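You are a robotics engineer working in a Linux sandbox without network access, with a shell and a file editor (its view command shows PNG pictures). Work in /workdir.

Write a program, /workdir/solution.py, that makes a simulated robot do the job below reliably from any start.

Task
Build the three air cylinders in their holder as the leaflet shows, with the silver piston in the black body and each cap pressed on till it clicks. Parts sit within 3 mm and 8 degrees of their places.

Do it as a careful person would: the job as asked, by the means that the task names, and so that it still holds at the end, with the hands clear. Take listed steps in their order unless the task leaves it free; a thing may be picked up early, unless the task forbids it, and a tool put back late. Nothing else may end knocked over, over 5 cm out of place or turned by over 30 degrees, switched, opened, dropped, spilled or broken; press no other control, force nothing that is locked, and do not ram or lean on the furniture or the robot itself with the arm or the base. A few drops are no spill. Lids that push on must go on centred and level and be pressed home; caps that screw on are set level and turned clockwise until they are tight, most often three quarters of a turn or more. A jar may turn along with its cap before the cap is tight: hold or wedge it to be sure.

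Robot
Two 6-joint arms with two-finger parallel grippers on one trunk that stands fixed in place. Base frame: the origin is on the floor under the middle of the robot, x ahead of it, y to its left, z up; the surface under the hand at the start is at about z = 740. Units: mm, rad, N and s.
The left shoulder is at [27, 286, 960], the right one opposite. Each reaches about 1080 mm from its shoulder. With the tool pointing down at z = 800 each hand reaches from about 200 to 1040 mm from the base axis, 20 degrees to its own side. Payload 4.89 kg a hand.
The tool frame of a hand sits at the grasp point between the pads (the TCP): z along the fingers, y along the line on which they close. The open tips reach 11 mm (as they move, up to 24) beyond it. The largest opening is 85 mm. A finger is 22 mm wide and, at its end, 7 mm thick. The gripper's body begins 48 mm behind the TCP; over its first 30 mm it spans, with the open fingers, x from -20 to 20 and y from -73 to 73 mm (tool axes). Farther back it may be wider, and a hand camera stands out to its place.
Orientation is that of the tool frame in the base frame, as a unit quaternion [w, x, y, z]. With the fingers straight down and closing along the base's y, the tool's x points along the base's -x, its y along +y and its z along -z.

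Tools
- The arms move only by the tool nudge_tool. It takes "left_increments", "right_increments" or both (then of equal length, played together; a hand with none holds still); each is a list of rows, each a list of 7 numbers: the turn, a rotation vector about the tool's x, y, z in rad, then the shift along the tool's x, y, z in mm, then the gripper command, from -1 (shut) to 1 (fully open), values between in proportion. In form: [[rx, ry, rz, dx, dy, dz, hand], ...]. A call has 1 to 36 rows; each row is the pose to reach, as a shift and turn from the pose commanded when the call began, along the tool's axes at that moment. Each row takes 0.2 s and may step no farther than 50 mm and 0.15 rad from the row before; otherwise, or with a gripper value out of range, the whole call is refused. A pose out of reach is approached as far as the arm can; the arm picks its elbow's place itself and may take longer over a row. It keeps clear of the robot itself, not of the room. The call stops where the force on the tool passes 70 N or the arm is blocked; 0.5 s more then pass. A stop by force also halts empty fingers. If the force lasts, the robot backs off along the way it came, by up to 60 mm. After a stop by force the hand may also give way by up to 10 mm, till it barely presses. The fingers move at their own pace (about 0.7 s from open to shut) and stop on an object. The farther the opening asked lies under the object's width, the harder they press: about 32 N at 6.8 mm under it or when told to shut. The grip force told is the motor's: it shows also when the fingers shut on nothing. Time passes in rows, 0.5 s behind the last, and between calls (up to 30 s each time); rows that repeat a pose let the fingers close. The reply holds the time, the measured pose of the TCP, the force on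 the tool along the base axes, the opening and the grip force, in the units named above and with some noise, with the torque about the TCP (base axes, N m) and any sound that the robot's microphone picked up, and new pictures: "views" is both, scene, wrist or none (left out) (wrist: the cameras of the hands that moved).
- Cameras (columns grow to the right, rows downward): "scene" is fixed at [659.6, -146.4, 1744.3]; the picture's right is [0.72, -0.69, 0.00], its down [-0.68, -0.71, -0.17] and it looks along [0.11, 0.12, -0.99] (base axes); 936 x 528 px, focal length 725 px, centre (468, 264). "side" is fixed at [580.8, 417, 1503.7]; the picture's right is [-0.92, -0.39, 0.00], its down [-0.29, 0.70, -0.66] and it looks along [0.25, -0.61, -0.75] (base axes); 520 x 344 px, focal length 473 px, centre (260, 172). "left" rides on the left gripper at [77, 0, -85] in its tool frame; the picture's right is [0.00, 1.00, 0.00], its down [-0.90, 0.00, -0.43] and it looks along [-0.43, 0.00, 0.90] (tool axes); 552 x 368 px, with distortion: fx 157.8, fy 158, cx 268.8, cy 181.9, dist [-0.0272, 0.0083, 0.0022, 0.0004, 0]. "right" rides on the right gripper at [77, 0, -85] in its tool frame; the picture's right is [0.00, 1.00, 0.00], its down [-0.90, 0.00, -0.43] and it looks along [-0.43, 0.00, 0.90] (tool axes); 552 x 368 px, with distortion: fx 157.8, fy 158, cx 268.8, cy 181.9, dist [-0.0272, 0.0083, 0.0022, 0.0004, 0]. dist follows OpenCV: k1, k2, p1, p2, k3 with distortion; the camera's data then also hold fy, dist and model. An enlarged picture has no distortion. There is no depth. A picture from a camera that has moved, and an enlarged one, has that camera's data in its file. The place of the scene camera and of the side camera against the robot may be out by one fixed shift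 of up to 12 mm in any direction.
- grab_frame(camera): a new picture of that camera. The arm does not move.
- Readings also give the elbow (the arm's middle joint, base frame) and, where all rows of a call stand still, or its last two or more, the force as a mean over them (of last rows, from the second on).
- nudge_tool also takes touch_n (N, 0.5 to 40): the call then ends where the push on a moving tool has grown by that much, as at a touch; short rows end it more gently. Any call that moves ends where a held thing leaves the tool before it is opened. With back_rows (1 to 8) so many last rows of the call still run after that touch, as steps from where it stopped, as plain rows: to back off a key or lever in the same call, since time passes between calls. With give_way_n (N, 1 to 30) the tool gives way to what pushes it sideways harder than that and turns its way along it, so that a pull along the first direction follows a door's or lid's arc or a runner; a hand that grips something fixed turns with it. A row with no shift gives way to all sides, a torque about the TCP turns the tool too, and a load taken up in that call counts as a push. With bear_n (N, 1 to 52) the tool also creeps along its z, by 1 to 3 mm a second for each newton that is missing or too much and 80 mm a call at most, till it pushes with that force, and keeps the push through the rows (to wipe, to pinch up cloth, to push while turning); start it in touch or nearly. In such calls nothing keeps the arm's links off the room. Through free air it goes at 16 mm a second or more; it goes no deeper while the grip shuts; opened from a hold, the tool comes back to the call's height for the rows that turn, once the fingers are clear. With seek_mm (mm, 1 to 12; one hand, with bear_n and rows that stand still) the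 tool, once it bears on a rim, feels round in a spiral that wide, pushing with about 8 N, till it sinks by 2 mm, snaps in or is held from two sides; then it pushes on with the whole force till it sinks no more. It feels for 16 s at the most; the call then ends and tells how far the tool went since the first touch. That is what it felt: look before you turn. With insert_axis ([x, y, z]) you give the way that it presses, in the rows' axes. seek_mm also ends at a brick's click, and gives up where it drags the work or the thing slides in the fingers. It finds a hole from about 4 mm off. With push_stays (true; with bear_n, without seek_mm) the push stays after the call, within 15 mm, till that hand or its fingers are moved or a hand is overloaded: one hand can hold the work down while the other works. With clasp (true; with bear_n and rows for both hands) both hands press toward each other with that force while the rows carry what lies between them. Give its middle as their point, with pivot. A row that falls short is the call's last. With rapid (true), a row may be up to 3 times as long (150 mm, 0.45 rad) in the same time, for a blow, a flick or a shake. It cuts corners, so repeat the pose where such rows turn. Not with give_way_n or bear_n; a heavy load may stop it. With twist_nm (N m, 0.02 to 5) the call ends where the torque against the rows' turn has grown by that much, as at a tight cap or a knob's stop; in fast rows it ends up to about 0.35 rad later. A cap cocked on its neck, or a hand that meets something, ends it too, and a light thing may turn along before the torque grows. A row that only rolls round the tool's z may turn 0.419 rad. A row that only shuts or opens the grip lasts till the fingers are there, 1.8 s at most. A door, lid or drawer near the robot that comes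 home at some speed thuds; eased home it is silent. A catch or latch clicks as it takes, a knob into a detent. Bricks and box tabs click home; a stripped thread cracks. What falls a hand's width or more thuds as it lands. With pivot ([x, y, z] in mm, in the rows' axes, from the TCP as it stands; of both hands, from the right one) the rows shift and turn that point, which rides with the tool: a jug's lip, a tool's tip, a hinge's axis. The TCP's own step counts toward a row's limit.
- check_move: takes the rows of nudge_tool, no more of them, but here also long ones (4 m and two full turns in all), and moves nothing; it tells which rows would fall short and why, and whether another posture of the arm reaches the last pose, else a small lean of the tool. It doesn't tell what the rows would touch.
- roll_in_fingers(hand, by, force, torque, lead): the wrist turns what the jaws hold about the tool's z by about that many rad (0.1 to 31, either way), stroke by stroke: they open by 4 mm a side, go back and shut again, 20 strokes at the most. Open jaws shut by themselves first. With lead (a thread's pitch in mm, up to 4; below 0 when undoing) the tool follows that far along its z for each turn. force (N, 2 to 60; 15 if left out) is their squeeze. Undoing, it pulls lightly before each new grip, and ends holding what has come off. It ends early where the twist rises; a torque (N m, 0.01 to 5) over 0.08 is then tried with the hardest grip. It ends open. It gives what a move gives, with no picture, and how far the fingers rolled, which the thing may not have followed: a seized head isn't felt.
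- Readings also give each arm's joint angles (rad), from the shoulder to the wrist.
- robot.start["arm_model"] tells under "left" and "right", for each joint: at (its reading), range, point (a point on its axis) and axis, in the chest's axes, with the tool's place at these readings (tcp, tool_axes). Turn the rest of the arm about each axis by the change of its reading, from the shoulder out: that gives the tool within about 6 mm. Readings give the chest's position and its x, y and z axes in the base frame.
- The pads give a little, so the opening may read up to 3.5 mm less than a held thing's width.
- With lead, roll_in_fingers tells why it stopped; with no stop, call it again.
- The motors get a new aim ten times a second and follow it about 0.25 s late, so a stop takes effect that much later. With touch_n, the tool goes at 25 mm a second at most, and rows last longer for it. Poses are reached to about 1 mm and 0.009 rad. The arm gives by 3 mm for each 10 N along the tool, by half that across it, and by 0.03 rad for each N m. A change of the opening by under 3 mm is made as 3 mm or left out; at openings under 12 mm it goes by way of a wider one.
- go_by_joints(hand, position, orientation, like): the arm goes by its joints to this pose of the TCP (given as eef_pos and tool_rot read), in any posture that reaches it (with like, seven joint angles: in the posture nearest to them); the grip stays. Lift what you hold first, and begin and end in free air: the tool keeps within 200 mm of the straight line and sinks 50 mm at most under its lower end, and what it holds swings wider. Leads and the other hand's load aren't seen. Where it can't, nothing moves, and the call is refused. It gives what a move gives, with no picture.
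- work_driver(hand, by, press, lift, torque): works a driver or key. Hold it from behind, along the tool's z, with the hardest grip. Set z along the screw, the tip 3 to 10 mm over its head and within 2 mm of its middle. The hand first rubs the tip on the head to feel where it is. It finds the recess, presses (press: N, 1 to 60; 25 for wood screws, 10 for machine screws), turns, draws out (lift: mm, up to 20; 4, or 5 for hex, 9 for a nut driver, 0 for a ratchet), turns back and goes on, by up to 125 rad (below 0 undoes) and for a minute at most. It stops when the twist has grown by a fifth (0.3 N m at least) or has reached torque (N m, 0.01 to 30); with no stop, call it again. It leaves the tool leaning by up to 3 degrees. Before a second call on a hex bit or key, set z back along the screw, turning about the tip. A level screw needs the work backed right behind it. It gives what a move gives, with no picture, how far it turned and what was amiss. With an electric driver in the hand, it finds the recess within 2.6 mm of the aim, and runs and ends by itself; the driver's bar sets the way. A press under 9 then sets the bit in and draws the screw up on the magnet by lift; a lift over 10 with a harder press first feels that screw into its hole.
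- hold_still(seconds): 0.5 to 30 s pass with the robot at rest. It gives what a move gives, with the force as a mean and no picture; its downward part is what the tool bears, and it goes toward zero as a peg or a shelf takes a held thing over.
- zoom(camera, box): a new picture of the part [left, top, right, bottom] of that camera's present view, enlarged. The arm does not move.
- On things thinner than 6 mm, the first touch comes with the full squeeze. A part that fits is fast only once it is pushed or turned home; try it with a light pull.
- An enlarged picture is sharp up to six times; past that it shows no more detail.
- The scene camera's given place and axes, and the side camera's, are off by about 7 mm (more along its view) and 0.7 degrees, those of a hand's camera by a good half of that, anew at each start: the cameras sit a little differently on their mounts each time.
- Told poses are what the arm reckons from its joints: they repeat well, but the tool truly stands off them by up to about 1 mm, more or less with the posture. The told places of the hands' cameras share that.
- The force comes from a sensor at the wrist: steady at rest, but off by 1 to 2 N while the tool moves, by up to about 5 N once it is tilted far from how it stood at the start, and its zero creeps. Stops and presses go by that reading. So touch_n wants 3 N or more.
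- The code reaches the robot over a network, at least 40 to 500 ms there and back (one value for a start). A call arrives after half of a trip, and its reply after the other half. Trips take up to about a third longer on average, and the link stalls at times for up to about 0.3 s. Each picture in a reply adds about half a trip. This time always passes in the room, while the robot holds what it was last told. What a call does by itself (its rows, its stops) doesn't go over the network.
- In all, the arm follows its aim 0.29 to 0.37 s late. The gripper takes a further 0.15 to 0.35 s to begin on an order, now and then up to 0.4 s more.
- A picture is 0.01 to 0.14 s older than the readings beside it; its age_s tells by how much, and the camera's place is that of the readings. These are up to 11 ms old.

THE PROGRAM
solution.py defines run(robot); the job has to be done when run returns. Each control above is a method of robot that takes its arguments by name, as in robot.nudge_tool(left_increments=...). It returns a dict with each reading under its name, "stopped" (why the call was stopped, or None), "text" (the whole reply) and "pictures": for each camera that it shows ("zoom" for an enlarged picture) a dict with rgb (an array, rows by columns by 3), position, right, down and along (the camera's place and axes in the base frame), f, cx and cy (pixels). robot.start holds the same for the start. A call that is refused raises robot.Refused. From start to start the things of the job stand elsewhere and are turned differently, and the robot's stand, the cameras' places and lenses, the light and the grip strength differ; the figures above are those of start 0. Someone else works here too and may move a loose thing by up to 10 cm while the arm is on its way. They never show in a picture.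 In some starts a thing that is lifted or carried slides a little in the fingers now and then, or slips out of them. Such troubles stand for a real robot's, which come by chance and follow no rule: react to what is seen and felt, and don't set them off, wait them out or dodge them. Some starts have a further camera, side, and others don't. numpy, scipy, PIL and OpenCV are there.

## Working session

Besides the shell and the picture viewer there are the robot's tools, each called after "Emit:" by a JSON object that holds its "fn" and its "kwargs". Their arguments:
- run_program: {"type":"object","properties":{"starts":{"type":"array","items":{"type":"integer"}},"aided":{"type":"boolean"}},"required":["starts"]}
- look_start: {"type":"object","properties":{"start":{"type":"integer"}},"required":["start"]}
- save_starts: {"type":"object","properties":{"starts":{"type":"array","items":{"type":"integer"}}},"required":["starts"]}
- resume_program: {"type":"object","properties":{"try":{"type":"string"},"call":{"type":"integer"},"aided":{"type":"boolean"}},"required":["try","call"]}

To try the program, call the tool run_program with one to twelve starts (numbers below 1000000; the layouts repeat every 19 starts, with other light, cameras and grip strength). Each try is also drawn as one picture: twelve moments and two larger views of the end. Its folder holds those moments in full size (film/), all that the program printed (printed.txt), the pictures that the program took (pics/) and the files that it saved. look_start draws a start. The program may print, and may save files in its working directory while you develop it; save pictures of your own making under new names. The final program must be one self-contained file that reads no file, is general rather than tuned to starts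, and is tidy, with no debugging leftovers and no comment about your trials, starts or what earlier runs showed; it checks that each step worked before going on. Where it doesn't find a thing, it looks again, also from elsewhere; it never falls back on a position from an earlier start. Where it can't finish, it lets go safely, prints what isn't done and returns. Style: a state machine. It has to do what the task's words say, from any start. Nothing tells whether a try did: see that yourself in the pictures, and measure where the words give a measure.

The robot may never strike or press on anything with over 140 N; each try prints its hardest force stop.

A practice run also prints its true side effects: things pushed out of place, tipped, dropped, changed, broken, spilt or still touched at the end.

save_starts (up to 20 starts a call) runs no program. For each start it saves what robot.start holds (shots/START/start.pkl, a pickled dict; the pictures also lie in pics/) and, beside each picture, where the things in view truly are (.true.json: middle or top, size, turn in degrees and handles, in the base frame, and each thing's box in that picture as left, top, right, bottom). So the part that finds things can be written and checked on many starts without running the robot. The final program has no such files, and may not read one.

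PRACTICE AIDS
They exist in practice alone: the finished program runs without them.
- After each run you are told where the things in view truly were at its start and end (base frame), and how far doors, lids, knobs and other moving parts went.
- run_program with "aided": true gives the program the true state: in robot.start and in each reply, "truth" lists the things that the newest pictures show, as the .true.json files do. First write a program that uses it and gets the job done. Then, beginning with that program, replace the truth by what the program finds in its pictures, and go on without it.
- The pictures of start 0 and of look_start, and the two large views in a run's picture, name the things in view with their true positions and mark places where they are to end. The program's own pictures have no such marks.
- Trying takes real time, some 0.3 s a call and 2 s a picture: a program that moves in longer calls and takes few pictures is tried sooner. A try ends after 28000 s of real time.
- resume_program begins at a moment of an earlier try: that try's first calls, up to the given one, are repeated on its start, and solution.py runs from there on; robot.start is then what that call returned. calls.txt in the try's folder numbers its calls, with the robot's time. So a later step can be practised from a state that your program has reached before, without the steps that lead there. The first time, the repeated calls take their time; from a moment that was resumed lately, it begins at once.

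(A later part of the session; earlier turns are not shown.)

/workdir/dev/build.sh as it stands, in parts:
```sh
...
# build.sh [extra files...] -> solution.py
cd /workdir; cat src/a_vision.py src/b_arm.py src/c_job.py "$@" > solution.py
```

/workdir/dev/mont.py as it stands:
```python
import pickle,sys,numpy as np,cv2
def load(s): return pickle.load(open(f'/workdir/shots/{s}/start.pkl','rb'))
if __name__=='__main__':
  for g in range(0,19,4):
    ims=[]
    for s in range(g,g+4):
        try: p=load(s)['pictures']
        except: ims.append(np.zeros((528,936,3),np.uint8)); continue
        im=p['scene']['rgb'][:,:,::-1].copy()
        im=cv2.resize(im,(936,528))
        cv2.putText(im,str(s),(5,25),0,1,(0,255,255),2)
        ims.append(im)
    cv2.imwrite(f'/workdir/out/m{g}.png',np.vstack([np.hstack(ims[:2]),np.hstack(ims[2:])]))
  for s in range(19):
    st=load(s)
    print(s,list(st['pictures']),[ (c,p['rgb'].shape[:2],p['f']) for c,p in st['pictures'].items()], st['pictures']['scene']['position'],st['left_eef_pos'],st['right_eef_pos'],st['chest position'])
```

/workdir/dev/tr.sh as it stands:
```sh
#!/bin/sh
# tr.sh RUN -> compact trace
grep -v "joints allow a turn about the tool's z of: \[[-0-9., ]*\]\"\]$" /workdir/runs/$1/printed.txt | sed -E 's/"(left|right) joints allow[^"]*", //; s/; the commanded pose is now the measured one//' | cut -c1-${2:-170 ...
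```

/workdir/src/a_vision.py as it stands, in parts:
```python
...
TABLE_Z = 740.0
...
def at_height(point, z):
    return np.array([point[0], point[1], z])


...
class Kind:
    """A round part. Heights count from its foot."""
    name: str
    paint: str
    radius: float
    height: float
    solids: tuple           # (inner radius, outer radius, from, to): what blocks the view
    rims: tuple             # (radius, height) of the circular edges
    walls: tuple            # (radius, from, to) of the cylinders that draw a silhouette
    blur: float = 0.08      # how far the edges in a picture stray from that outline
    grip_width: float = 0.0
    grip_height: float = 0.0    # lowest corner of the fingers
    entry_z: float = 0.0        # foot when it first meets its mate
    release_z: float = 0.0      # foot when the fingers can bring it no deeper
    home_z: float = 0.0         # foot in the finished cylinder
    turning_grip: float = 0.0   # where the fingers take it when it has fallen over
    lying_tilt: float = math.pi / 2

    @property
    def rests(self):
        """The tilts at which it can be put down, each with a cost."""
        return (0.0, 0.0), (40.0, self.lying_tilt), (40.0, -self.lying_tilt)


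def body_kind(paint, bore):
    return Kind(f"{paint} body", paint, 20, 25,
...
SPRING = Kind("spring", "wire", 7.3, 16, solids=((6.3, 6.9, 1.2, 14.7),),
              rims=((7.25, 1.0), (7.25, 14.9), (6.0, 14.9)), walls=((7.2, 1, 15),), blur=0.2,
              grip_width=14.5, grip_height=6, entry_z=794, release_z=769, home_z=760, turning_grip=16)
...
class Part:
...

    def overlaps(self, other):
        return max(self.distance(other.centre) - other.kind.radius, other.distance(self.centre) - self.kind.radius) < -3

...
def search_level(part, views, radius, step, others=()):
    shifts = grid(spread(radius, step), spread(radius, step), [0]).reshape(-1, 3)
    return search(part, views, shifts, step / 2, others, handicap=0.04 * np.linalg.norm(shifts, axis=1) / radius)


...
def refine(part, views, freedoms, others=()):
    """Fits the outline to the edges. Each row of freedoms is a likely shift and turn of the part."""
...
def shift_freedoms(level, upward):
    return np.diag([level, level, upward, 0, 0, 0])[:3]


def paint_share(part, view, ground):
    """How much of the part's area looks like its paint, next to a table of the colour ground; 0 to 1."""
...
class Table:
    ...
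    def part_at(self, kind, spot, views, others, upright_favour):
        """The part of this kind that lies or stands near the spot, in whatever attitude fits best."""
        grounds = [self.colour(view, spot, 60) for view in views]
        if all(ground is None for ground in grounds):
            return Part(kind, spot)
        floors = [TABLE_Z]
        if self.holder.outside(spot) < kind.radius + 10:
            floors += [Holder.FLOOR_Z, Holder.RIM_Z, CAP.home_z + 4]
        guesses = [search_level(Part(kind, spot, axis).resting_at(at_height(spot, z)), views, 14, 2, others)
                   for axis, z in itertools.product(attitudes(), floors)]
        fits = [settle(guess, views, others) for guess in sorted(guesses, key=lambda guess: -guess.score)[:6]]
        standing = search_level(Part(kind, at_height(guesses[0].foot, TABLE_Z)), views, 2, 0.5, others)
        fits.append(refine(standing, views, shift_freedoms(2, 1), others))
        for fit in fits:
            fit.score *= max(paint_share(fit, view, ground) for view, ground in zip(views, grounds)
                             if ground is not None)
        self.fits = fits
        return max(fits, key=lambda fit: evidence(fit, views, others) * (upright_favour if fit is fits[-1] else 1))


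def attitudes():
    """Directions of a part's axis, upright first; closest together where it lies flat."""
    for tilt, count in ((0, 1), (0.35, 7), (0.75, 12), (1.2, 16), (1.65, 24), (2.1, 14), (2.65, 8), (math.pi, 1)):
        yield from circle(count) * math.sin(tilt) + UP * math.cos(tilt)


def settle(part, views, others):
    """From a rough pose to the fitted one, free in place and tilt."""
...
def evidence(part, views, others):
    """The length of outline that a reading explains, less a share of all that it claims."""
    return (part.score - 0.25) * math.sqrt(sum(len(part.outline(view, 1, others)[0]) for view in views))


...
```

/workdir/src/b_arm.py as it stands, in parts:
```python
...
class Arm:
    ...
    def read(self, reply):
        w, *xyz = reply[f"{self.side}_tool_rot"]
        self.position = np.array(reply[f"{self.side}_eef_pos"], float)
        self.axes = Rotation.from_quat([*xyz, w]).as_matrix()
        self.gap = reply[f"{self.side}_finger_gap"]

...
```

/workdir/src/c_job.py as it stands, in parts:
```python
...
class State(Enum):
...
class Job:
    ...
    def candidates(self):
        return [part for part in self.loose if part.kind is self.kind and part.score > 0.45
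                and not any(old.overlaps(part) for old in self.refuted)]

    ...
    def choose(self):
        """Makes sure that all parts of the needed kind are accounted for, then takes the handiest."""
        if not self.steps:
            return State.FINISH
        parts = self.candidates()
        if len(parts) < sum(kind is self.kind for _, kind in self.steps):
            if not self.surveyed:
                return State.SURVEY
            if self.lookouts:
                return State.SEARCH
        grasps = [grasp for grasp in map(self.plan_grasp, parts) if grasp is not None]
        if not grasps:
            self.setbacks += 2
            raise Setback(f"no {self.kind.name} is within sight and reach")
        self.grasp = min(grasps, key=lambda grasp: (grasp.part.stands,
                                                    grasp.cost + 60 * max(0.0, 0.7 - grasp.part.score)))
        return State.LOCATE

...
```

```bash
cd /workdir; cat dev/mock.py; cat dev/lay.py | head -40; sh dev/tr.sh 005_start22 | head -50
```

```text
import sys,math,time,numpy as np,cv2
sys.path[:0]=['/workdir','/workdir/dev']
from scipy.spatial.transform import Rotation as Rot
from mont import load
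from lay import things
import solution as S
UP=np.array([0,0,1.])
NAME={'black cylinder body':'black body','red cylinder body':'red body','silver cylinder body':'silver body','return spring':'spring','blue cylinder cap':'cap','silver piston':'silver piston','black piston':'black piston'}
K={k.name:k for k in S.KINDS}
COL={'red':(235,35,20),'black':(28,24,22),'silver':(185,150,125),'wire':(200,185,165),'blue':(55,85,140)}
def solids(k):
    if k is S.RING: return [(20.58,26.98,0,8.2)]
    if 'body' in k.name: b=k.rims[3][0]; return [(16,20,0.3,24.4),(b,16,0.3,20.2),(0,b,0.3,4)]
    if 'piston' in k.name: return [(0,k.radius,0.2,6),(0,5,6,38),(0,4.1,38,40)]
    if k is S.SPRING: return [(6,7.25,z,z+.7) for z in np.linspace(.8,14.4,6)]
    return [(5.8,19.9,4,14.9),(10,15.8,0,4)]
class Refused(Exception): pass
class Mock:
    is_mock=True; Refused=Refused
    def __init__(s,start,events=(),seed=0):
        s.rng=np.random.default_rng(seed); st=load(start); s.start=dict(st); s.events=list(events); s.time=0; s.picks=0
        v=S.View(st['pictures']['scene']); h,_=S.find_holder(v,S.WORK_AREA.mean(0),(270,570),2,[0.]); s.leaf=S.find_leaflet(v,h)
        s.parts=[S.Part(K[NAME[t['name']]],S.at_height(t['centre'],740)) for t in things(start) if t['name'] in NAME]
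        s.leaf.x+=840-h.x; s.holder=S.Holder(840,h.y,0); s.stack=[[],[],[]]; s.snapped=[]
        for p in s.parts:
            while s.holder.outside(p.foot)<p.kind.radius+1: p.foot[:2]+=S.unit(p.foot-s.holder.centre)[:2]
        s.a={}
        for k in('left','right'):
            q=st[k+'_tool_rot']; R=Rot.from_quat([*q[1:],q[0]]).as_matrix(); p=np.array(st[k+'_eef_pos']); c=S.View(st['pictures'][k])
            s.a[k]=dict(p=p,R=R,cp=p.copy(),gap=85.,held=None,co=(c.position-p)@R,cR=R.T@c.axes,err=np.r_[s.rng.normal(0,3,3),s.rng.normal(0,.005,3)],n=0)
        s.serr=np.r_[s.rng.normal(0,7,3),s.rng.normal(0,.005,3)]
    def render(s,pic,err,hand=None):
        H,W=pic['size']; v=S.View(dict(pic,rgb=np.zeros((8,8,3),np.uint8)),err); o=v.position
        uu,vv=np.meshgrid(np.arange(W),np.arange(H)); D=np.dstack([(uu-pic['cx'])/pic['f'],(vv-pic['cy'])/pic['f'],uu*0+1.])@v.axes.T
        with np.errstate(all='ignore'):
            T=np.where(D[...,2]<0,(740-o[2])/D[...,2],1e5); X=o+D*T[...,None]; img=np.empty((H,W,3),np.float32); img[:]=(140,100,75)
            img[(X[...,0]>600)&(X[...,1]>s.holder.y-560)]=(140,130,98); img[(X[...,0]>600)&(X[...,1]>s.holder.y+355)]=(235,205,175)
            t=(750-o[2])/D[...,2]; m=(s.holder.outside(o+D*t[...,None])<0)&(t>0); img[m]=(60,62,75); T[m]=t[m]
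            e=s.leaf.local(o); d=D@s.leaf.axes; t=-e[0]/d[...,0]; Y=e+d*t[...,None]; m=(t>0)&(t<T)&(abs(Y[...,1])<210)&(Y[...,2]>0)&(Y[...,2]<297); img[m]=(235,200,170); T[m]=t[m]
            for p in s.parts+s.holder.rings():
                if (p.centre-o)@v.axes[:,2]<30: continue
                c=v.project(p.centre); r=45*v.pixels_per_mm(p.centre); x0,x1,y0,y1=[int(np.clip(a,0,n)) for a,n in((c[0]-r,W),(c[0]+r,W),(c[1]-r,H),(c[1]+r,H))]
                if x1<=x0 or y1<=y0: continue
                F=p.frame(o); e=F@(o-p.foot); d=D[y0:y1,x0:x1]@F.T; TT=T[y0:y1,x0:x1]; I=img[y0:y1,x0:x1]; col=np.array(COL[p.kind.paint])
                a=d[...,0]**2+d[...,1]**2; b=d[...,0]*e[0]+d[...,1]*e[1]; c=e[0]**2+e[1]**2
                def put(t,m,sh): m=m&(t>0)&(t<TT); TT[m]=t[m]; I[m]=col*sh
                for ri,ro,z0,z1 in solids(p.kind):
                    for z in(z0,z1): t=(z-e[2])/d[...,2]; q=a*t*t+2*b*t+c; put(t,(q<=ro*ro)&(q>=ri*ri),1.0 if z>5 or ri else .85)
                    for rr,sg,sh in((ro,-1,.68),(ri,1,.45)):
                        if rr: t=(-b+sg*np.sqrt(b*b-a*(c-rr*rr)))/a; z=e[2]+t*d[...,2]; put(t,(z>=z0)&(z<=z1),sh)
            if hand:
                e=(o-hand['p'])@hand['R']; d=D@hand['R']; g=hand['gap']/2; tip=S.tip_reach(2*g)
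                for lo,hi in (((-11,g,-14),(11,g+7,tip)),((-8,g+7,-40),(8,g+14,tip-8))):
                    for m in(1,-1):
                        a=(np.array(lo)*[1,m,1]-e)/d; b=(np.array(hi)*[1,m,1]-e)/d; t0=np.minimum(a,b).max(-1); mm=(t0<np.maximum(a,b).min(-1))&(t0<T)&(t0>0); img[mm]=(95,85,80) if lo[0]<-9 else (40,35,30); T[mm]=t0[mm]
        img=cv2.GaussianBlur(img,(0,0),.7)+s.rng.normal(0,1.2,img.shape).astype(np.float32)
        return dict(pic,rgb=np.clip(img,0,255).astype(np.uint8))
    def cam(s,c):
        p=dict(s.start['pictures'][c]); p['size']=p['rgb'].shape[:2]
        if c=='scene': return p,s.serr,None
        a=s.a[c]; M=a['R']@a['cR']; p.update(position=a['p']+a['R']@a['co'],right=M[:,0],down=M[:,1],along=M[:,2]); return p,a['err'],a
    def grab_frame(s,camera): return dict(pictures={camera:s.render(*s.cam(camera))},text='',stopped=None)
    def zoom(s,camera,box):
        p,e,h=s.cam(camera); k=p['size'][1]/(box[2]-box[0]); p.update(f=p['f']*k,cx=(p['cx']-box[0])*k,cy=(p['cy']-box[1])*k,size=(int((box[3]-box[1])*k),p['size'][1]))
        return dict(pictures={'zoom':s.render(p,e,h)},text='',stopped=None)
    def seat_of(s,p,tol):
        for i,r in enumerate(s.holder.rings()):
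            if np.linalg.norm((p.foot-r.foot)[:2])<tol: return i
    def lowest(s,p): return p.foot[2] if p.tilt<.02 else p.lowest
    def blocked(s,p):
        i=s.seat_of(p,1.8)
        if i is not None and p.axis[2]>.99: return p.foot[2]<p.kind.release_z
        if s.seat_of(p,12) is not None: return p.foot[2]<p.kind.entry_z
        return s.lowest(p)<739.2
    def lay(s,p,xy,how):
        h=S.turn(UP*s.rng.uniform(0,6.3))@[1,0,0]
        if how=='up': p.axis=UP.copy()
        elif how=='down': p.axis=-UP
        else: p.axis=S.unit(h-UP*((p.kind.radius-5)/32 if 'piston' in p.kind.name else 0))
        p.foot=np.r_[xy,760.]; p.foot[2]+=740-s.lowest(p)
    def free(s,xy):
        while True:
            q=np.r_[xy+s.rng.uniform(-70,70,2),750]
            if q[0]>640 and s.holder.outside(q)>45 and s.leaf.distance(q)>45 and all(p.distance(q)>45 for p in s.parts): return q[:2]
    def settle(s,p):
        i=s.seat_of(p,1.8)
        if i is not None and p.axis[2]>.99: p.foot=S.at_height(p.foot,p.kind.home_z); p.axis=UP.copy(); s.stack[i].append(p)
        elif s.holder.outside(p.foot)<0: print('   MOCK: let go over the holder'); s.lay(p,s.free(p.foot[:2]),'side')
        else:
            if s.lowest(p)>744: print('   MOCK: dropped from',s.lowest(p)-740)
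            if abs(p.axis[2])>.96: s.lay(p,p.foot[:2],'up' if p.axis[2]>0 else 'down')
            else: p.axis=S.unit(S.unit(p.axis*[1,1,0])-UP*((p.kind.radius-5)/32 if 'piston' in p.kind.name else 0)); p.foot[2]+=740-s.lowest(p)
    def nudge_tool(s,touch_n=None,bear_n=None,**kw):
        stop=None; text=[]
        for k,a in s.a.items():
            rows=kw.get(k+'_increments')
            if not rows: continue
            rows=np.array(rows); d=np.diff(np.vstack([np.zeros(7),rows]),axis=0)
            if len(rows)>36 or np.linalg.norm(d[:,:3],axis=1).max()>.15 or np.linalg.norm(d[:,3:6],axis=1).max()>50 or abs(rows[:,6]).max()>1: raise RuntimeError('refused %s'%d)
            p0,R0=a['cp'].copy(),a['R'].copy()
            for r in rows:
                s.time+=.2; old=a['cp'],a['p'],a['R']; a['cp']=p0+R0@r[3:6]; a['p']=np.round(a['cp']); a['R']=R0@S.turn(r[:3]); want=(r[6]+1)*42.5
                def carry():
                    if a['held']: p,f,x=a['held']; p.foot=a['p']+a['R']@f; p.axis=a['R']@x; return p
                p=carry()
                if p and a['p'][2]<old[1][2] and s.blocked(p): a['cp'],a['p'],a['R']=old; carry(); stop='touch' if touch_n else 'force'; break
                pts=np.array([(x,m*(a['gap']/2+y),S.tip_reach(a['gap'])-z) for x in(-11,0,11) for m in(1,-1) for y in(.5,7) for z in(0,15)]+[(x,y,-48) for x in(-20,20) for y in(-73,73)]+[(97,0,-80)])@a['R'].T+a['p']
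                hit=[q.kind.name for q in s.parts if q is not p and q.distance(pts).min()<-1 and 'pist' not in q.kind.name and not any(q in st for st in s.stack)]+['leaflet']*int(s.leaf.distance(pts).min()<0)+['table']*int(pts[:,2].min()<740)
                if hit and abs(want-a['gap'])<9: print('   MOCK: hit',hit,a['p'])
                if p and want>p.kind.grip_width+1: a['held']=None; s.settle(p)
                if not a['held']:
                    if want<a['gap']-3:
                        for q in s.parts:
                            f=(q.foot-a['p'])@a['R']; x=q.axis@a['R']; ax=f+np.linspace(0,q.kind.height,20)[:,None]*x
                            if ((abs(ax[:,0])<11)&(abs(ax[:,1])<a['gap']/2)&(ax[:,2]<S.tip_reach(want))&(ax[:,2]>-14)).any() and want<q.kind.grip_width:
                                f[1]=0; x[1]=0; a['held']=q,f,S.unit(x); a['gap']=q.kind.grip_width-.4; s.picks+=1; a['n']=0; carry()
                                for st in s.stack:
                                    if q in st: st.remove(q)
                    if not a['held']: a['gap']=want
                a['n']+=1
                for ev in list(s.events):
                    if ev[1]!=s.picks: continue
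                    if ev[0]=='move' and not a['held'] and a['p'][2]<ev[2]:
                        q=min([q for q in s.parts if q.foot[2]<741],key=lambda q:np.linalg.norm(q.foot-a['p']))
                        if np.linalg.norm((q.foot-a['p'])[:2])<30: s.lay(q,s.free(q.foot[:2]),'up'); print('   MOCK: moved',q.kind.name); s.events.remove(ev)
                    elif ev[0]=='slide' and a['held'] and a['n']==6:
                        q,f,x=a['held']; n=S.Part(q.kind,f,x).moved(np.array([ev[2][0],0,ev[2][1]]),S.turn([0,ev[2][2],0])); a['held']=q,n.foot,n.axis; s.events.remove(ev); print('   MOCK: slid')
                    elif ev[0]=='drop' and a['held'] and a['n']==5:
                        q=a['held'][0]; a['held']=None; a['gap']=want; s.lay(q,s.free(q.foot[:2]),ev[2]); s.events.remove(ev); stop='the thing left the tool'; print('   MOCK: fell',q.kind.name,q.foot,q.axis)
                if stop: break
            if bear_n and bear_n>20 and a['held'] and not s.blocked(a['held'][0]) and a['held'][0].foot[2]<775: text.append('heard: snap'); s.snapped.append(1)
        s.time+=.7; r=dict(stopped=stop,text='\n'.join(text+['stopped: '+stop]*(stop not in(None,'touch')) if stop else text) or 'time',time=s.time,pictures={})
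        for k,a in s.a.items(): q=Rot.from_matrix(a['R']).as_quat().round(3); r.update({k+'_eef_pos':a['p'].tolist(),k+'_tool_rot':[q[3],*q[:3]],k+'_finger_gap':a['gap'],k+'_contact_force':[0,0,0],k+'_grip_force':0})
        return r
if __name__=='__main__':
    m=Mock(int(sys.argv[1]),eval(sys.argv[2]) if len(sys.argv)>2 else ()); S.run(m)
    print('RESULT',[[p.kind.name for p in st] for st in m.stack],len(m.snapped))
import json,glob,numpy as np
def things(s):
    T={}
    for f in glob.glob(f'/workdir/shots/{s}/pics/*.true.json'):
        for t in json.load(open(f))['things']:
            T[(t['name'],tuple(t['centre']))]=t
    return list(T.values())
if __name__=='__main__':
  names=set()
  for s in range(19):
    T=things(s)
    for t in T: names.add((t['name'],tuple(t['size']),tuple(t['foot_top_z']),t['tilt']))
    P=[t for t in T if 'shirt' not in t['name']]
    C=np.array([t['centre'][:2] for t in P])
    D=np.linalg.norm(C[:,None]-C[None],axis=2)+np.eye(len(C))*1e3
    print(s,len(P),'x',C[:,0].min(),C[:,0].max(),'y',C[:,1].min(),C[:,1].max(),'mind',D.min().round())
  for n in sorted(names): print(n)
    4 #1 red body0 find_holder 
   34 #4 red body0 calibrate [([2.9, 2.4, 2.8], [839.2, -110.4]), ([-1.5, -1.7, -2.8], [840.0, -110.3])]
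   38 #25 red body0 survey rbo:0.99 bbo:0.95 cca:0.84 cca:0.84 sbo:0.79 cca:0.77 ssp:1.01 bpi:0.86 bpi:0.82 ssp:0.91 ssp:0.84 spi:0.62 spi:0.34 ssp:0.32 spi:0.31
   60 #40 red body0 locate right lean 0.00 yaw 0.75 cost 0 [712. 184.] 0.92
   67 #42 red body0 pick gap 40.0
   70 #46 red body0 align slid [-0.21  0.04  0.54] tilt -0.0 score 0.98
   80 #48 red body0 insert off [ 0.84 -0.19] z 749.3
   83 #55 red body0 verify [([0.4, -0.2], 0.96)]
   91 #56 black body1 locate left lean 0.15 yaw -0.33 cost 9 [828. 156.] 0.90
   97 #59 black body1 pick gap 39.7
  100 #63 black body1 align slid [-0.26 -0.15  0.25] tilt -0.0 score 0.94
  108 #65 black body1 insert off [ 0.22 -0.27] z 749.7
  111 #70 black body1 verify [([0.1, -0.2], 0.97)]
  118 #71 silver body2 locate right lean 0.00 yaw 0.09 cost 0 [ 768. -358.] 0.92
  124 #74 silver body2 pick gap 39.7
  127 #78 silver body2 align slid [-0.73 -0.5   0.01] tilt 0.0 score 0.87
  135 #80 silver body2 insert off [0.47 0.08] z 750.0
  138 #85 silver body2 verify [([0.3, 0.1], 0.94)]
  140 #86 black piston0 locate right lean 0.00 yaw 0.16 cost 0 [ 922. -278.] 0.86
  147 #88 black piston0 pick gap 9.9
  150 #92 black piston0 align slid [-0.01 -0.25  0.11] tilt -0.1 score 0.93
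  158 #94 black piston0 insert off [0.33 0.19] z 752.9
  160 #99 black piston0 verify [([0.3, -0.2], 0.93), ([0.1, -0.4], 0.82)]
  162 #100 silver piston1 locate right lean 0.00 yaw 0.42 cost 0 [886. -55.] 0.90
  169 #102 silver piston1 pick gap 9.9
  171 #106 silver piston1 align slid [-0.04 -0.04  0.34] tilt -0.2 score 0.92
  178 #108 silver piston1 insert off [0.22 0.5 ] z 753.8
  181 #113 silver piston1 verify [([0.1, 0.0], 0.95), ([0.5, 0.4], 0.79)]
  184 #114 black piston2 locate right lean 0.35 yaw 0.51 cost 21 [918.  62.] 0.70
  191 #116 black piston2 pick gap 9.9
  194 #120 black piston2 align slid [-0.25 -0.03  0.17] tilt -0.0 score 0.95
  202 #122 black piston2 insert off [0.49 0.26] z 752.8
  205 #127 black piston2 verify [([-0.8, -0.1], 0.91), ([-1.1, -0.2], 0.84)]
  207 #128 spring0 locate right lean 0.00 yaw 0.18 cost 0 [ 720. -296.] 0.81
  213 #130 spring0 pick gap 14.4
  216 #134 spring0 align slid [ 0.14 -0.06  0.17] tilt 0.0 score 1.01
  224 #136 spring0 insert off [ 0.52 -0.49] z 767.8
  227 #141 spring0 verify [([0.4, -0.8], 0.93), ([0.1, -1.2], 0.68), ([0.0, -0.6], 0.78)]
  229 #142 spring1 locate right lean 0.00 yaw 0.10 cost 0 [ 906. -338.] 1.04
  235 #144 spring1 pick gap 14.7
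  238 #148 spring1 align slid [ 0.12 -0.14  0.18] tilt -0.0 score 0.92
  246 #150 spring1 insert off [-0.26  0.18] z 767.9
  249 #155 spring1 verify [([0.1, 0.1], 0.93), ([0.3, 0.3], 0.76), ([0.2, 0.2], 1.07)]
  251 #156 spring2 locate right lean 0.10 yaw 0.60 cost 6 [820. 102.] 0.83
  258 #158 spring2 pick gap 14.4
  261 #162 spring2 align slid [ 0.1  -0.01  0.12] tilt 0.0 score 0.98
  268 #164 spring2 insert off [ 0.34 -0.16] z 768.0
  271 #169 spring2 verify [([-0.8, -0.1], 0.9), ([-1.3, -0.3], 0.73), ([-0.5, 0.0], 1.16)]
  273 #170 cap0 locate right lean 0.00 yaw 0.32 cost 0 [ 765. -189.] 0.88
  280 #172 cap0 pick gap 39.2
```

```bash
cd /workdir; python - <<'E'
import re
p='src/a_vision.py'; s=open(p).read()
old=s[s.index("        fits = [settle(guess, views, others) for guess in sorted"):s.index("def attitudes")]
new='''        fits = [settle(guess, views, others) for guess in sorted(guesses, key=lambda guess: -guess.score)[:6]]
        standing = search_level(Part(kind, at_height(guesses[0].foot, TABLE_Z)), views, 2, 0.5, others)
        fits = [fit for fit in fits if not fit.nearly_stands] + [refine(standing, views, shift_freedoms(2, 1), others)]
        for fit in fits:
            fit.score *= max(paint_share(fit, view, ground) for view, ground in zip(views, grounds)
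                             if ground is not None)
        self.fits = fits
        return max(fits, key=lambda fit: evidence(fit, views, others) * (upright_favour if fit is fits[-1] else 1))


'''
s=s.replace(old,new)
s=s.replace('''    def overlaps(self, other):''','''    @property
    def nearly_stands(self):
        """A spring is the same either way up."""
        upward = abs(self.axis[2]) if self.kind is SPRING else self.axis[2]
        return upward > 0.95 and self.lowest < TABLE_Z + 5

    def overlaps(self, other):''')
open(p,'w').write(s)
p='src/c_job.py'; s=open(p).read()
old=s[s.index("        parts = self.candidates()\n"):s.index("        if not grasps:")]
new='''        grasps = [grasp for grasp in map(self.plan_grasp, self.candidates()) if grasp is not None]
        if len(grasps) < sum(kind is self.kind for _, kind in self.steps):
            if not self.surveyed:
                return State.SURVEY
            if self.lookouts:
                return State.SEARCH
'''
s=s.replace(old,new)
open(p,'w').write(s)
E
sh dev/build.sh dev/wrap.py; python -c "import solution"; (timeout 550 python dev/mock.py 1 2>&1 | cut -c1-200 | tail -70)
```

```text
   73 #58 black body1 pick gap 39.6
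   77 #62 black body1 align slid [ 0.06 -0.   -0.11] tilt 0.0 score 0.83 goal [-0.01  0.01  0.06]
   86 #64 black body1 insert off [ -0.03   0.01 749.91]
   86 #69 black body1 verify [([-0.0, 0.0], 0.83)]
   96 #70 silver body2 locate right lean 0.05 yaw 0.37 cost 3 [907. -91. 752.] sbo:0.88 -> PICK | 180:0.98 157:0.49 0:0.88
  101 #75 silver body2 pick gap 39.6
  103 #79 silver body2 align slid [ 0.06  0.02 -0.08] tilt 0.0 score 0.86 goal [0.11 0.05 0.01]
  112 #81 silver body2 insert off [ -0.33   0.3  749.97]
  112 #86 silver body2 verify [([-0.1, 0.4], 0.77)]
  121 #87 black piston0 locate left lean 0.00 yaw -0.54 cost 0 [680.  47. 760.] bpi:0.92 -> PICK | 0:0.92
  126 #92 black piston0 pick gap 9.6
  129 #96 black piston0 align slid [ 0.01 -0.01 -0.02] tilt -0.0 score 0.98 goal [ 0.02 -0.01 -0.12]
  138 #98 black piston0 insert off [ -0.03   0.02 754.04]
  138 #103 black piston0 verify [([0.0, 0.0], 0.83), ([-0.0, 0.0], 0.89)]
  142 #104 silver piston1 locate left lean 0.00 yaw -0.41 cost 0 [638. 172. 760.] spi:0.92 -> PICK | 0:0.92
  147 #108 silver piston1 pick gap 9.6
  151 #112 silver piston1 align slid [ 0.08 -0.    0.01] tilt 0.0 score 0.98 goal [-0.01  0.   -0.07]
  160 #114 silver piston1 insert off [ -0.07   0.05 754.03]
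  160 #119 silver piston1 verify [([-0.0, 0.0], 0.81), ([0.0, -0.0], 0.87)]
  170 #120 black piston2 locate right lean 0.00 yaw 0.68 cost 0 [709. 100. 760.] bpi:0.92 -> PICK | 0:0.92
  175 #125 black piston2 pick gap 9.6
  178 #129 black piston2 align slid [0.   0.01 0.02] tilt -0.0 score 0.99 goal [-0.12  0.39 -0.06]
  187 #131 black piston2 insert off [  0.11  -0.38 753.92]
  187 #136 black piston2 verify [([-0.1, 0.4], 0.74), ([-0.0, -0.0], 0.84)]
  197 #137 spring0 locate left lean 0.00 yaw -0.30 cost 2 [763. 199. 748.] ssp:0.74 -> CHOOSE | 0:0.48
  200 #142 spring0 survey cca:0.97 cca:0.97 cca:0.93 ssp:0.75 ssp:0.55 ssp:0.50
  204 #155 spring0 search cca:0.97 cca:0.93 cca:0.92 ssp/113:1.01 ssp/23:0.80 ssp:0.75 ssp/93:0.55 ssp/152:0.50 ssp:0.50
  208 #157 spring0 locate right lean 0.20 yaw -0.21 cost 2 [ 877. -185.  748.] ssp/23:0.80 -> CHOOSE | 0:0.44
  212 #161 spring0 locate right lean -0.00 yaw 1.54 cost 134 [840. -33. 750.] ssp/113:1.01 -> CHOOSE | 69:0.00 39:0.22 62:0.00 120:0.00 67:0.35 19:0.30 0:0.00
  214 #165 spring0 search cca:0.97 cca:0.94 cca:0.93 ssp/113:1.01 ssp/65:1.00 ssp/23:0.80 ssp:0.75 ssp:0.65 ssp/93:0.55 ssp/152:0.50
  224 #167 spring0 locate left lean -0.90 yaw -1.59 cost 73 [842. -27. 759.] ssp/90:0.59 -> LOCATE | 135:0.40 31:0.16 67:0.26 67:0.30 90:0.59 0:0.05
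  234 #172 spring0 locate right lean -0.90 yaw -1.59 cost 73 [842. -27. 759.] ssp/90:0.59 -> CHOOSE | 4:0.23 169:0.40 27:0.11 22:0.13 92:0.07 22:0.11 0:0.00
  245 #177 spring0 locate left lean 0.10 yaw -2.52 cost 119 [825. -25. 750.] ssp/65:1.00 -> CHOOSE | 134:0.38 38:0.28 67:0.24 67:0.31 108:0.31 0:0.05
  253 #182 spring0 search cca:0.97 cca:0.94 cca:0.93 ssp/65:1.00 ssp/23:0.80 ssp:0.75 ssp/90:0.59 ssp:0.57 ssp/93:0.55 ssp/152:0.50
  255 #185 spring0 search cca:0.97 cca:0.94 cca:0.93 ssp/65:1.00 ssp/23:0.80 ssp:0.75 ssp/150:0.69 ssp/90:0.59 ssp/93:0.55 ssp/152:0.50
  258 #187 spring0 search cca:0.97 cca:0.94 cca:0.93 ssp/65:1.00 ssp/23:0.80 ssp:0.75 ssp/150:0.69 ssp/90:0.59 ssp/93:0.55 ssp/152:0.50
  260 #189 spring0 search cca:0.95 cca:0.94 cca:0.93 ssp/65:1.00 ssp/23:0.80 ssp:0.75 ssp/150:0.69 ssp/90:0.59 ssp/93:0.55 ssp/152:0.50
  262 #191 spring0 search cca:0.95 cca:0.94 cca:0.93 ssp/65:1.00 ssp/23:0.80 ssp:0.75 ssp/150:0.69 ssp/90:0.59 ssp/93:0.55 ssp/152:0.50
  270 #193 spring0 search cca:0.95 cca:0.94 cca:0.93 ssp/65:1.00 ssp/26:0.82 ssp/23:0.80 spi:0.68 ssp/150:0.69 ssp/90:0.59 ssp/152:0.50
  271 #196 spring0 search cca:0.95 cca:0.94 cca:0.94 ssp/65:1.00 ssp/26:0.82 ssp/23:0.80 spi:0.68 ssp/150:0.69 ssp/90:0.59 ssp/32:0.57 ssp/152:0.50
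  278 #198 spring0 search cca:0.95 cca:0.94 cca:0.94 ssp/65:1.00 ssp/26:0.82 ssp/23:0.80 spi:0.68 ssp/150:0.69 ssp/90:0.59 ssp/32:0.57 ssp/152:0.50
  285 #201 spring0 search cca:0.95 cca:0.94 cca:0.94 ssp/65:1.00 ssp/26:0.82 ssp/23:0.80 ssp/33:0.72 ssp/151:0.68 ssp/90:0.59 ssp/32:0.57 ssp/152:0.50
  289 #204 spring0 locate left lean 0.30 yaw -0.88 cost 2 [739. -62. 752.] ssp/33:0.72 -> CHOOSE | 0:0.45
  297 #208 spring0 search cca:0.95 cca:0.94 cca:0.94 ssp/65:1.00 ssp/26:0.82 ssp/23:0.80 ssp/33:0.72 ssp/151:0.68 ssp/90:0.59 ssp/32:0.57 ssp/152:0.50
  305 #211 spring0 search cca:0.95 cca:0.94 cca:0.94 ssp/65:1.00 ssp/26:0.82 ssp/23:0.80 ssp/33:0.72 ssp/151:0.68 ssp/90:0.59 ssp/32:0.57 ssp/152:0.50
  312 #214 spring0 search cca:0.95 cca:0.94 cca:0.94 ssp/65:1.00 ssp/26:0.82 ssp/23:0.80 ssp/33:0.72 ssp/151:0.68 ssp/90:0.59 ssp/32:0.57 ssp/152:0.50
  314 #217 spring0 search cca:0.95 cca:0.94 cca:0.94 ssp/65:1.00 ssp/26:0.82 ssp/23:0.80 ssp/33:0.72 ssp/151:0.68 ssp/90:0.59 ssp/32:0.57 ssp/152:0.50
  322 #219 spring0 search cca:0.95 cca:0.94 cca:0.94 ssp/65:1.00 ssp/157:0.86 ssp/26:0.82 ssp/23:0.80 ssp/33:0.72 ssp/90:0.59 ssp/32:0.57 ssp/152:0.50
  323 #222 spring0 search cca:0.95 cca:0.94 cca:0.94 ssp/65:1.00 ssp/157:0.86 ssp/26:0.82 ssp/23:0.80 ssp/33:0.72 ssp/90:0.59 ssp/32:0.57 ssp/152:0.50
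  330 #224 spring0 search cca:0.95 cca:0.94 cca:0.94 ssp/65:1.00 ssp/157:0.86 ssp/26:0.82 ssp/23:0.80 ssp/33:0.72 ssp/90:0.59 ssp/32:0.57 ssp/152:0.50
  332 #227 spring0 search cca:0.95 cca:0.94 cca:0.94 ssp/65:1.00 ssp/157:0.86 ssp/26:0.82 ssp/23:0.80 ssp/33:0.72 ssp/90:0.59 ssp/32:0.57 ssp/152:0.50
  339 #229 spring0 search cca:0.95 cca:0.94 cca:0.94 ssp/65:1.00 ssp/157:0.86 ssp/26:0.82 ssp/23:0.80 ssp/33:0.72 ssp/90:0.59 ssp/32:0.57 ssp/152:0.50
  341 #232 spring0 search cca:0.95 cca:0.94 cca:0.94 ssp/65:1.00 ssp/157:0.86 ssp/26:0.82 ssp/23:0.80 ssp/33:0.72 ssp/90:0.59 ssp/32:0.57 ssp/152:0.50
  346 #234 spring0 locate left lean 0.10 yaw -1.56 cost 6 [838.  -8. 782.] ssp/32:0.57 -> CHOOSE | 156:0.26 21:0.20 35:0.18 20:0.12 56:0.01 108:0.01 0:0.00
  357 #238 spring0 locate right lean -0.50 yaw 2.66 cost 43 [861. -30. 749.] ssp/26:0.82 -> CHOOSE | 30:0.07 91:0.25 60:0.04 152:0.00 0:0.00
Setback in choose: no spring is within sight and reach
  358 #243 spring0 recover 
  362 #244 spring0 survey cca:0.97 cca:0.97 cca:0.93 ssp:0.74 ssp:0.57 ssp:0.47
  367 #257 spring0 locate left lean 0.00 yaw -0.30 cost 0 [760. 202. 748.] ssp:0.52 -> PICK | 0:0.52
  372 #261 spring0 pick gap 14.1
  375 #265 spring0 align slid [0.07 0.   0.04] tilt 0.0 score 1.08 goal [ 0.03 -0.02 -0.15]
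  385 #267 spring0 insert off [ -0.11   0.07 769.37]
  385 #272 spring0 verify [([0.0, 0.0], 0.83), ([0.0, 0.0], 0.84), ([0.2, -0.1], 1.1)]
  395 #273 spring1 locate right lean 0.00 yaw 0.28 cost 2 [ 875. -184.  748.] ssp:0.57 -> CHOOSE | 0:0.50
  399 #278 spring1 survey cca:0.97 cca:0.97 cca:0.93 ssp:0.56 ssp:0.46
  403 #291 spring1 search cca:0.97 cca:0.93 cca:0.92 ssp/113:1.01 ssp/22:0.69 ssp/93:0.55 ssp:0.46
  407 #293 spring1 locate right lean -0.00 yaw 1.52 cost 134 [840. -33. 750.] ssp/113:1.01 -> CHOOSE | 69:0.00 120:0.00 62:0.00 40:0.27 113:0.29 68:0.32 0:0.00
  410 #297 spring1 locate right lean -0.00 yaw -0.72 cost 127 [857. -25. 748.] ssp/93:0.55 -> CHOOSE | 87:0.00 10:0.18 9:0.08 89:0.29 151:0.13 42:0.10 0:0.37
  412 #301 spring1 search cca:0.97 cca:0.95 cca:0.93 ssp/113:1.01 ssp/65:1.00 ssp/150:0.83 ssp:0.64 ssp/40:0.63 ssp/93:0.55
  422 #303 spring1 locate left lean -1.00 yaw -1.60 cost 72 [842. -27. 759.] ssp/91:0.62 -> LOCATE | 46:0.13 44:0.21 91:0.62 66:0.22 72:0.26 0:0.05
```

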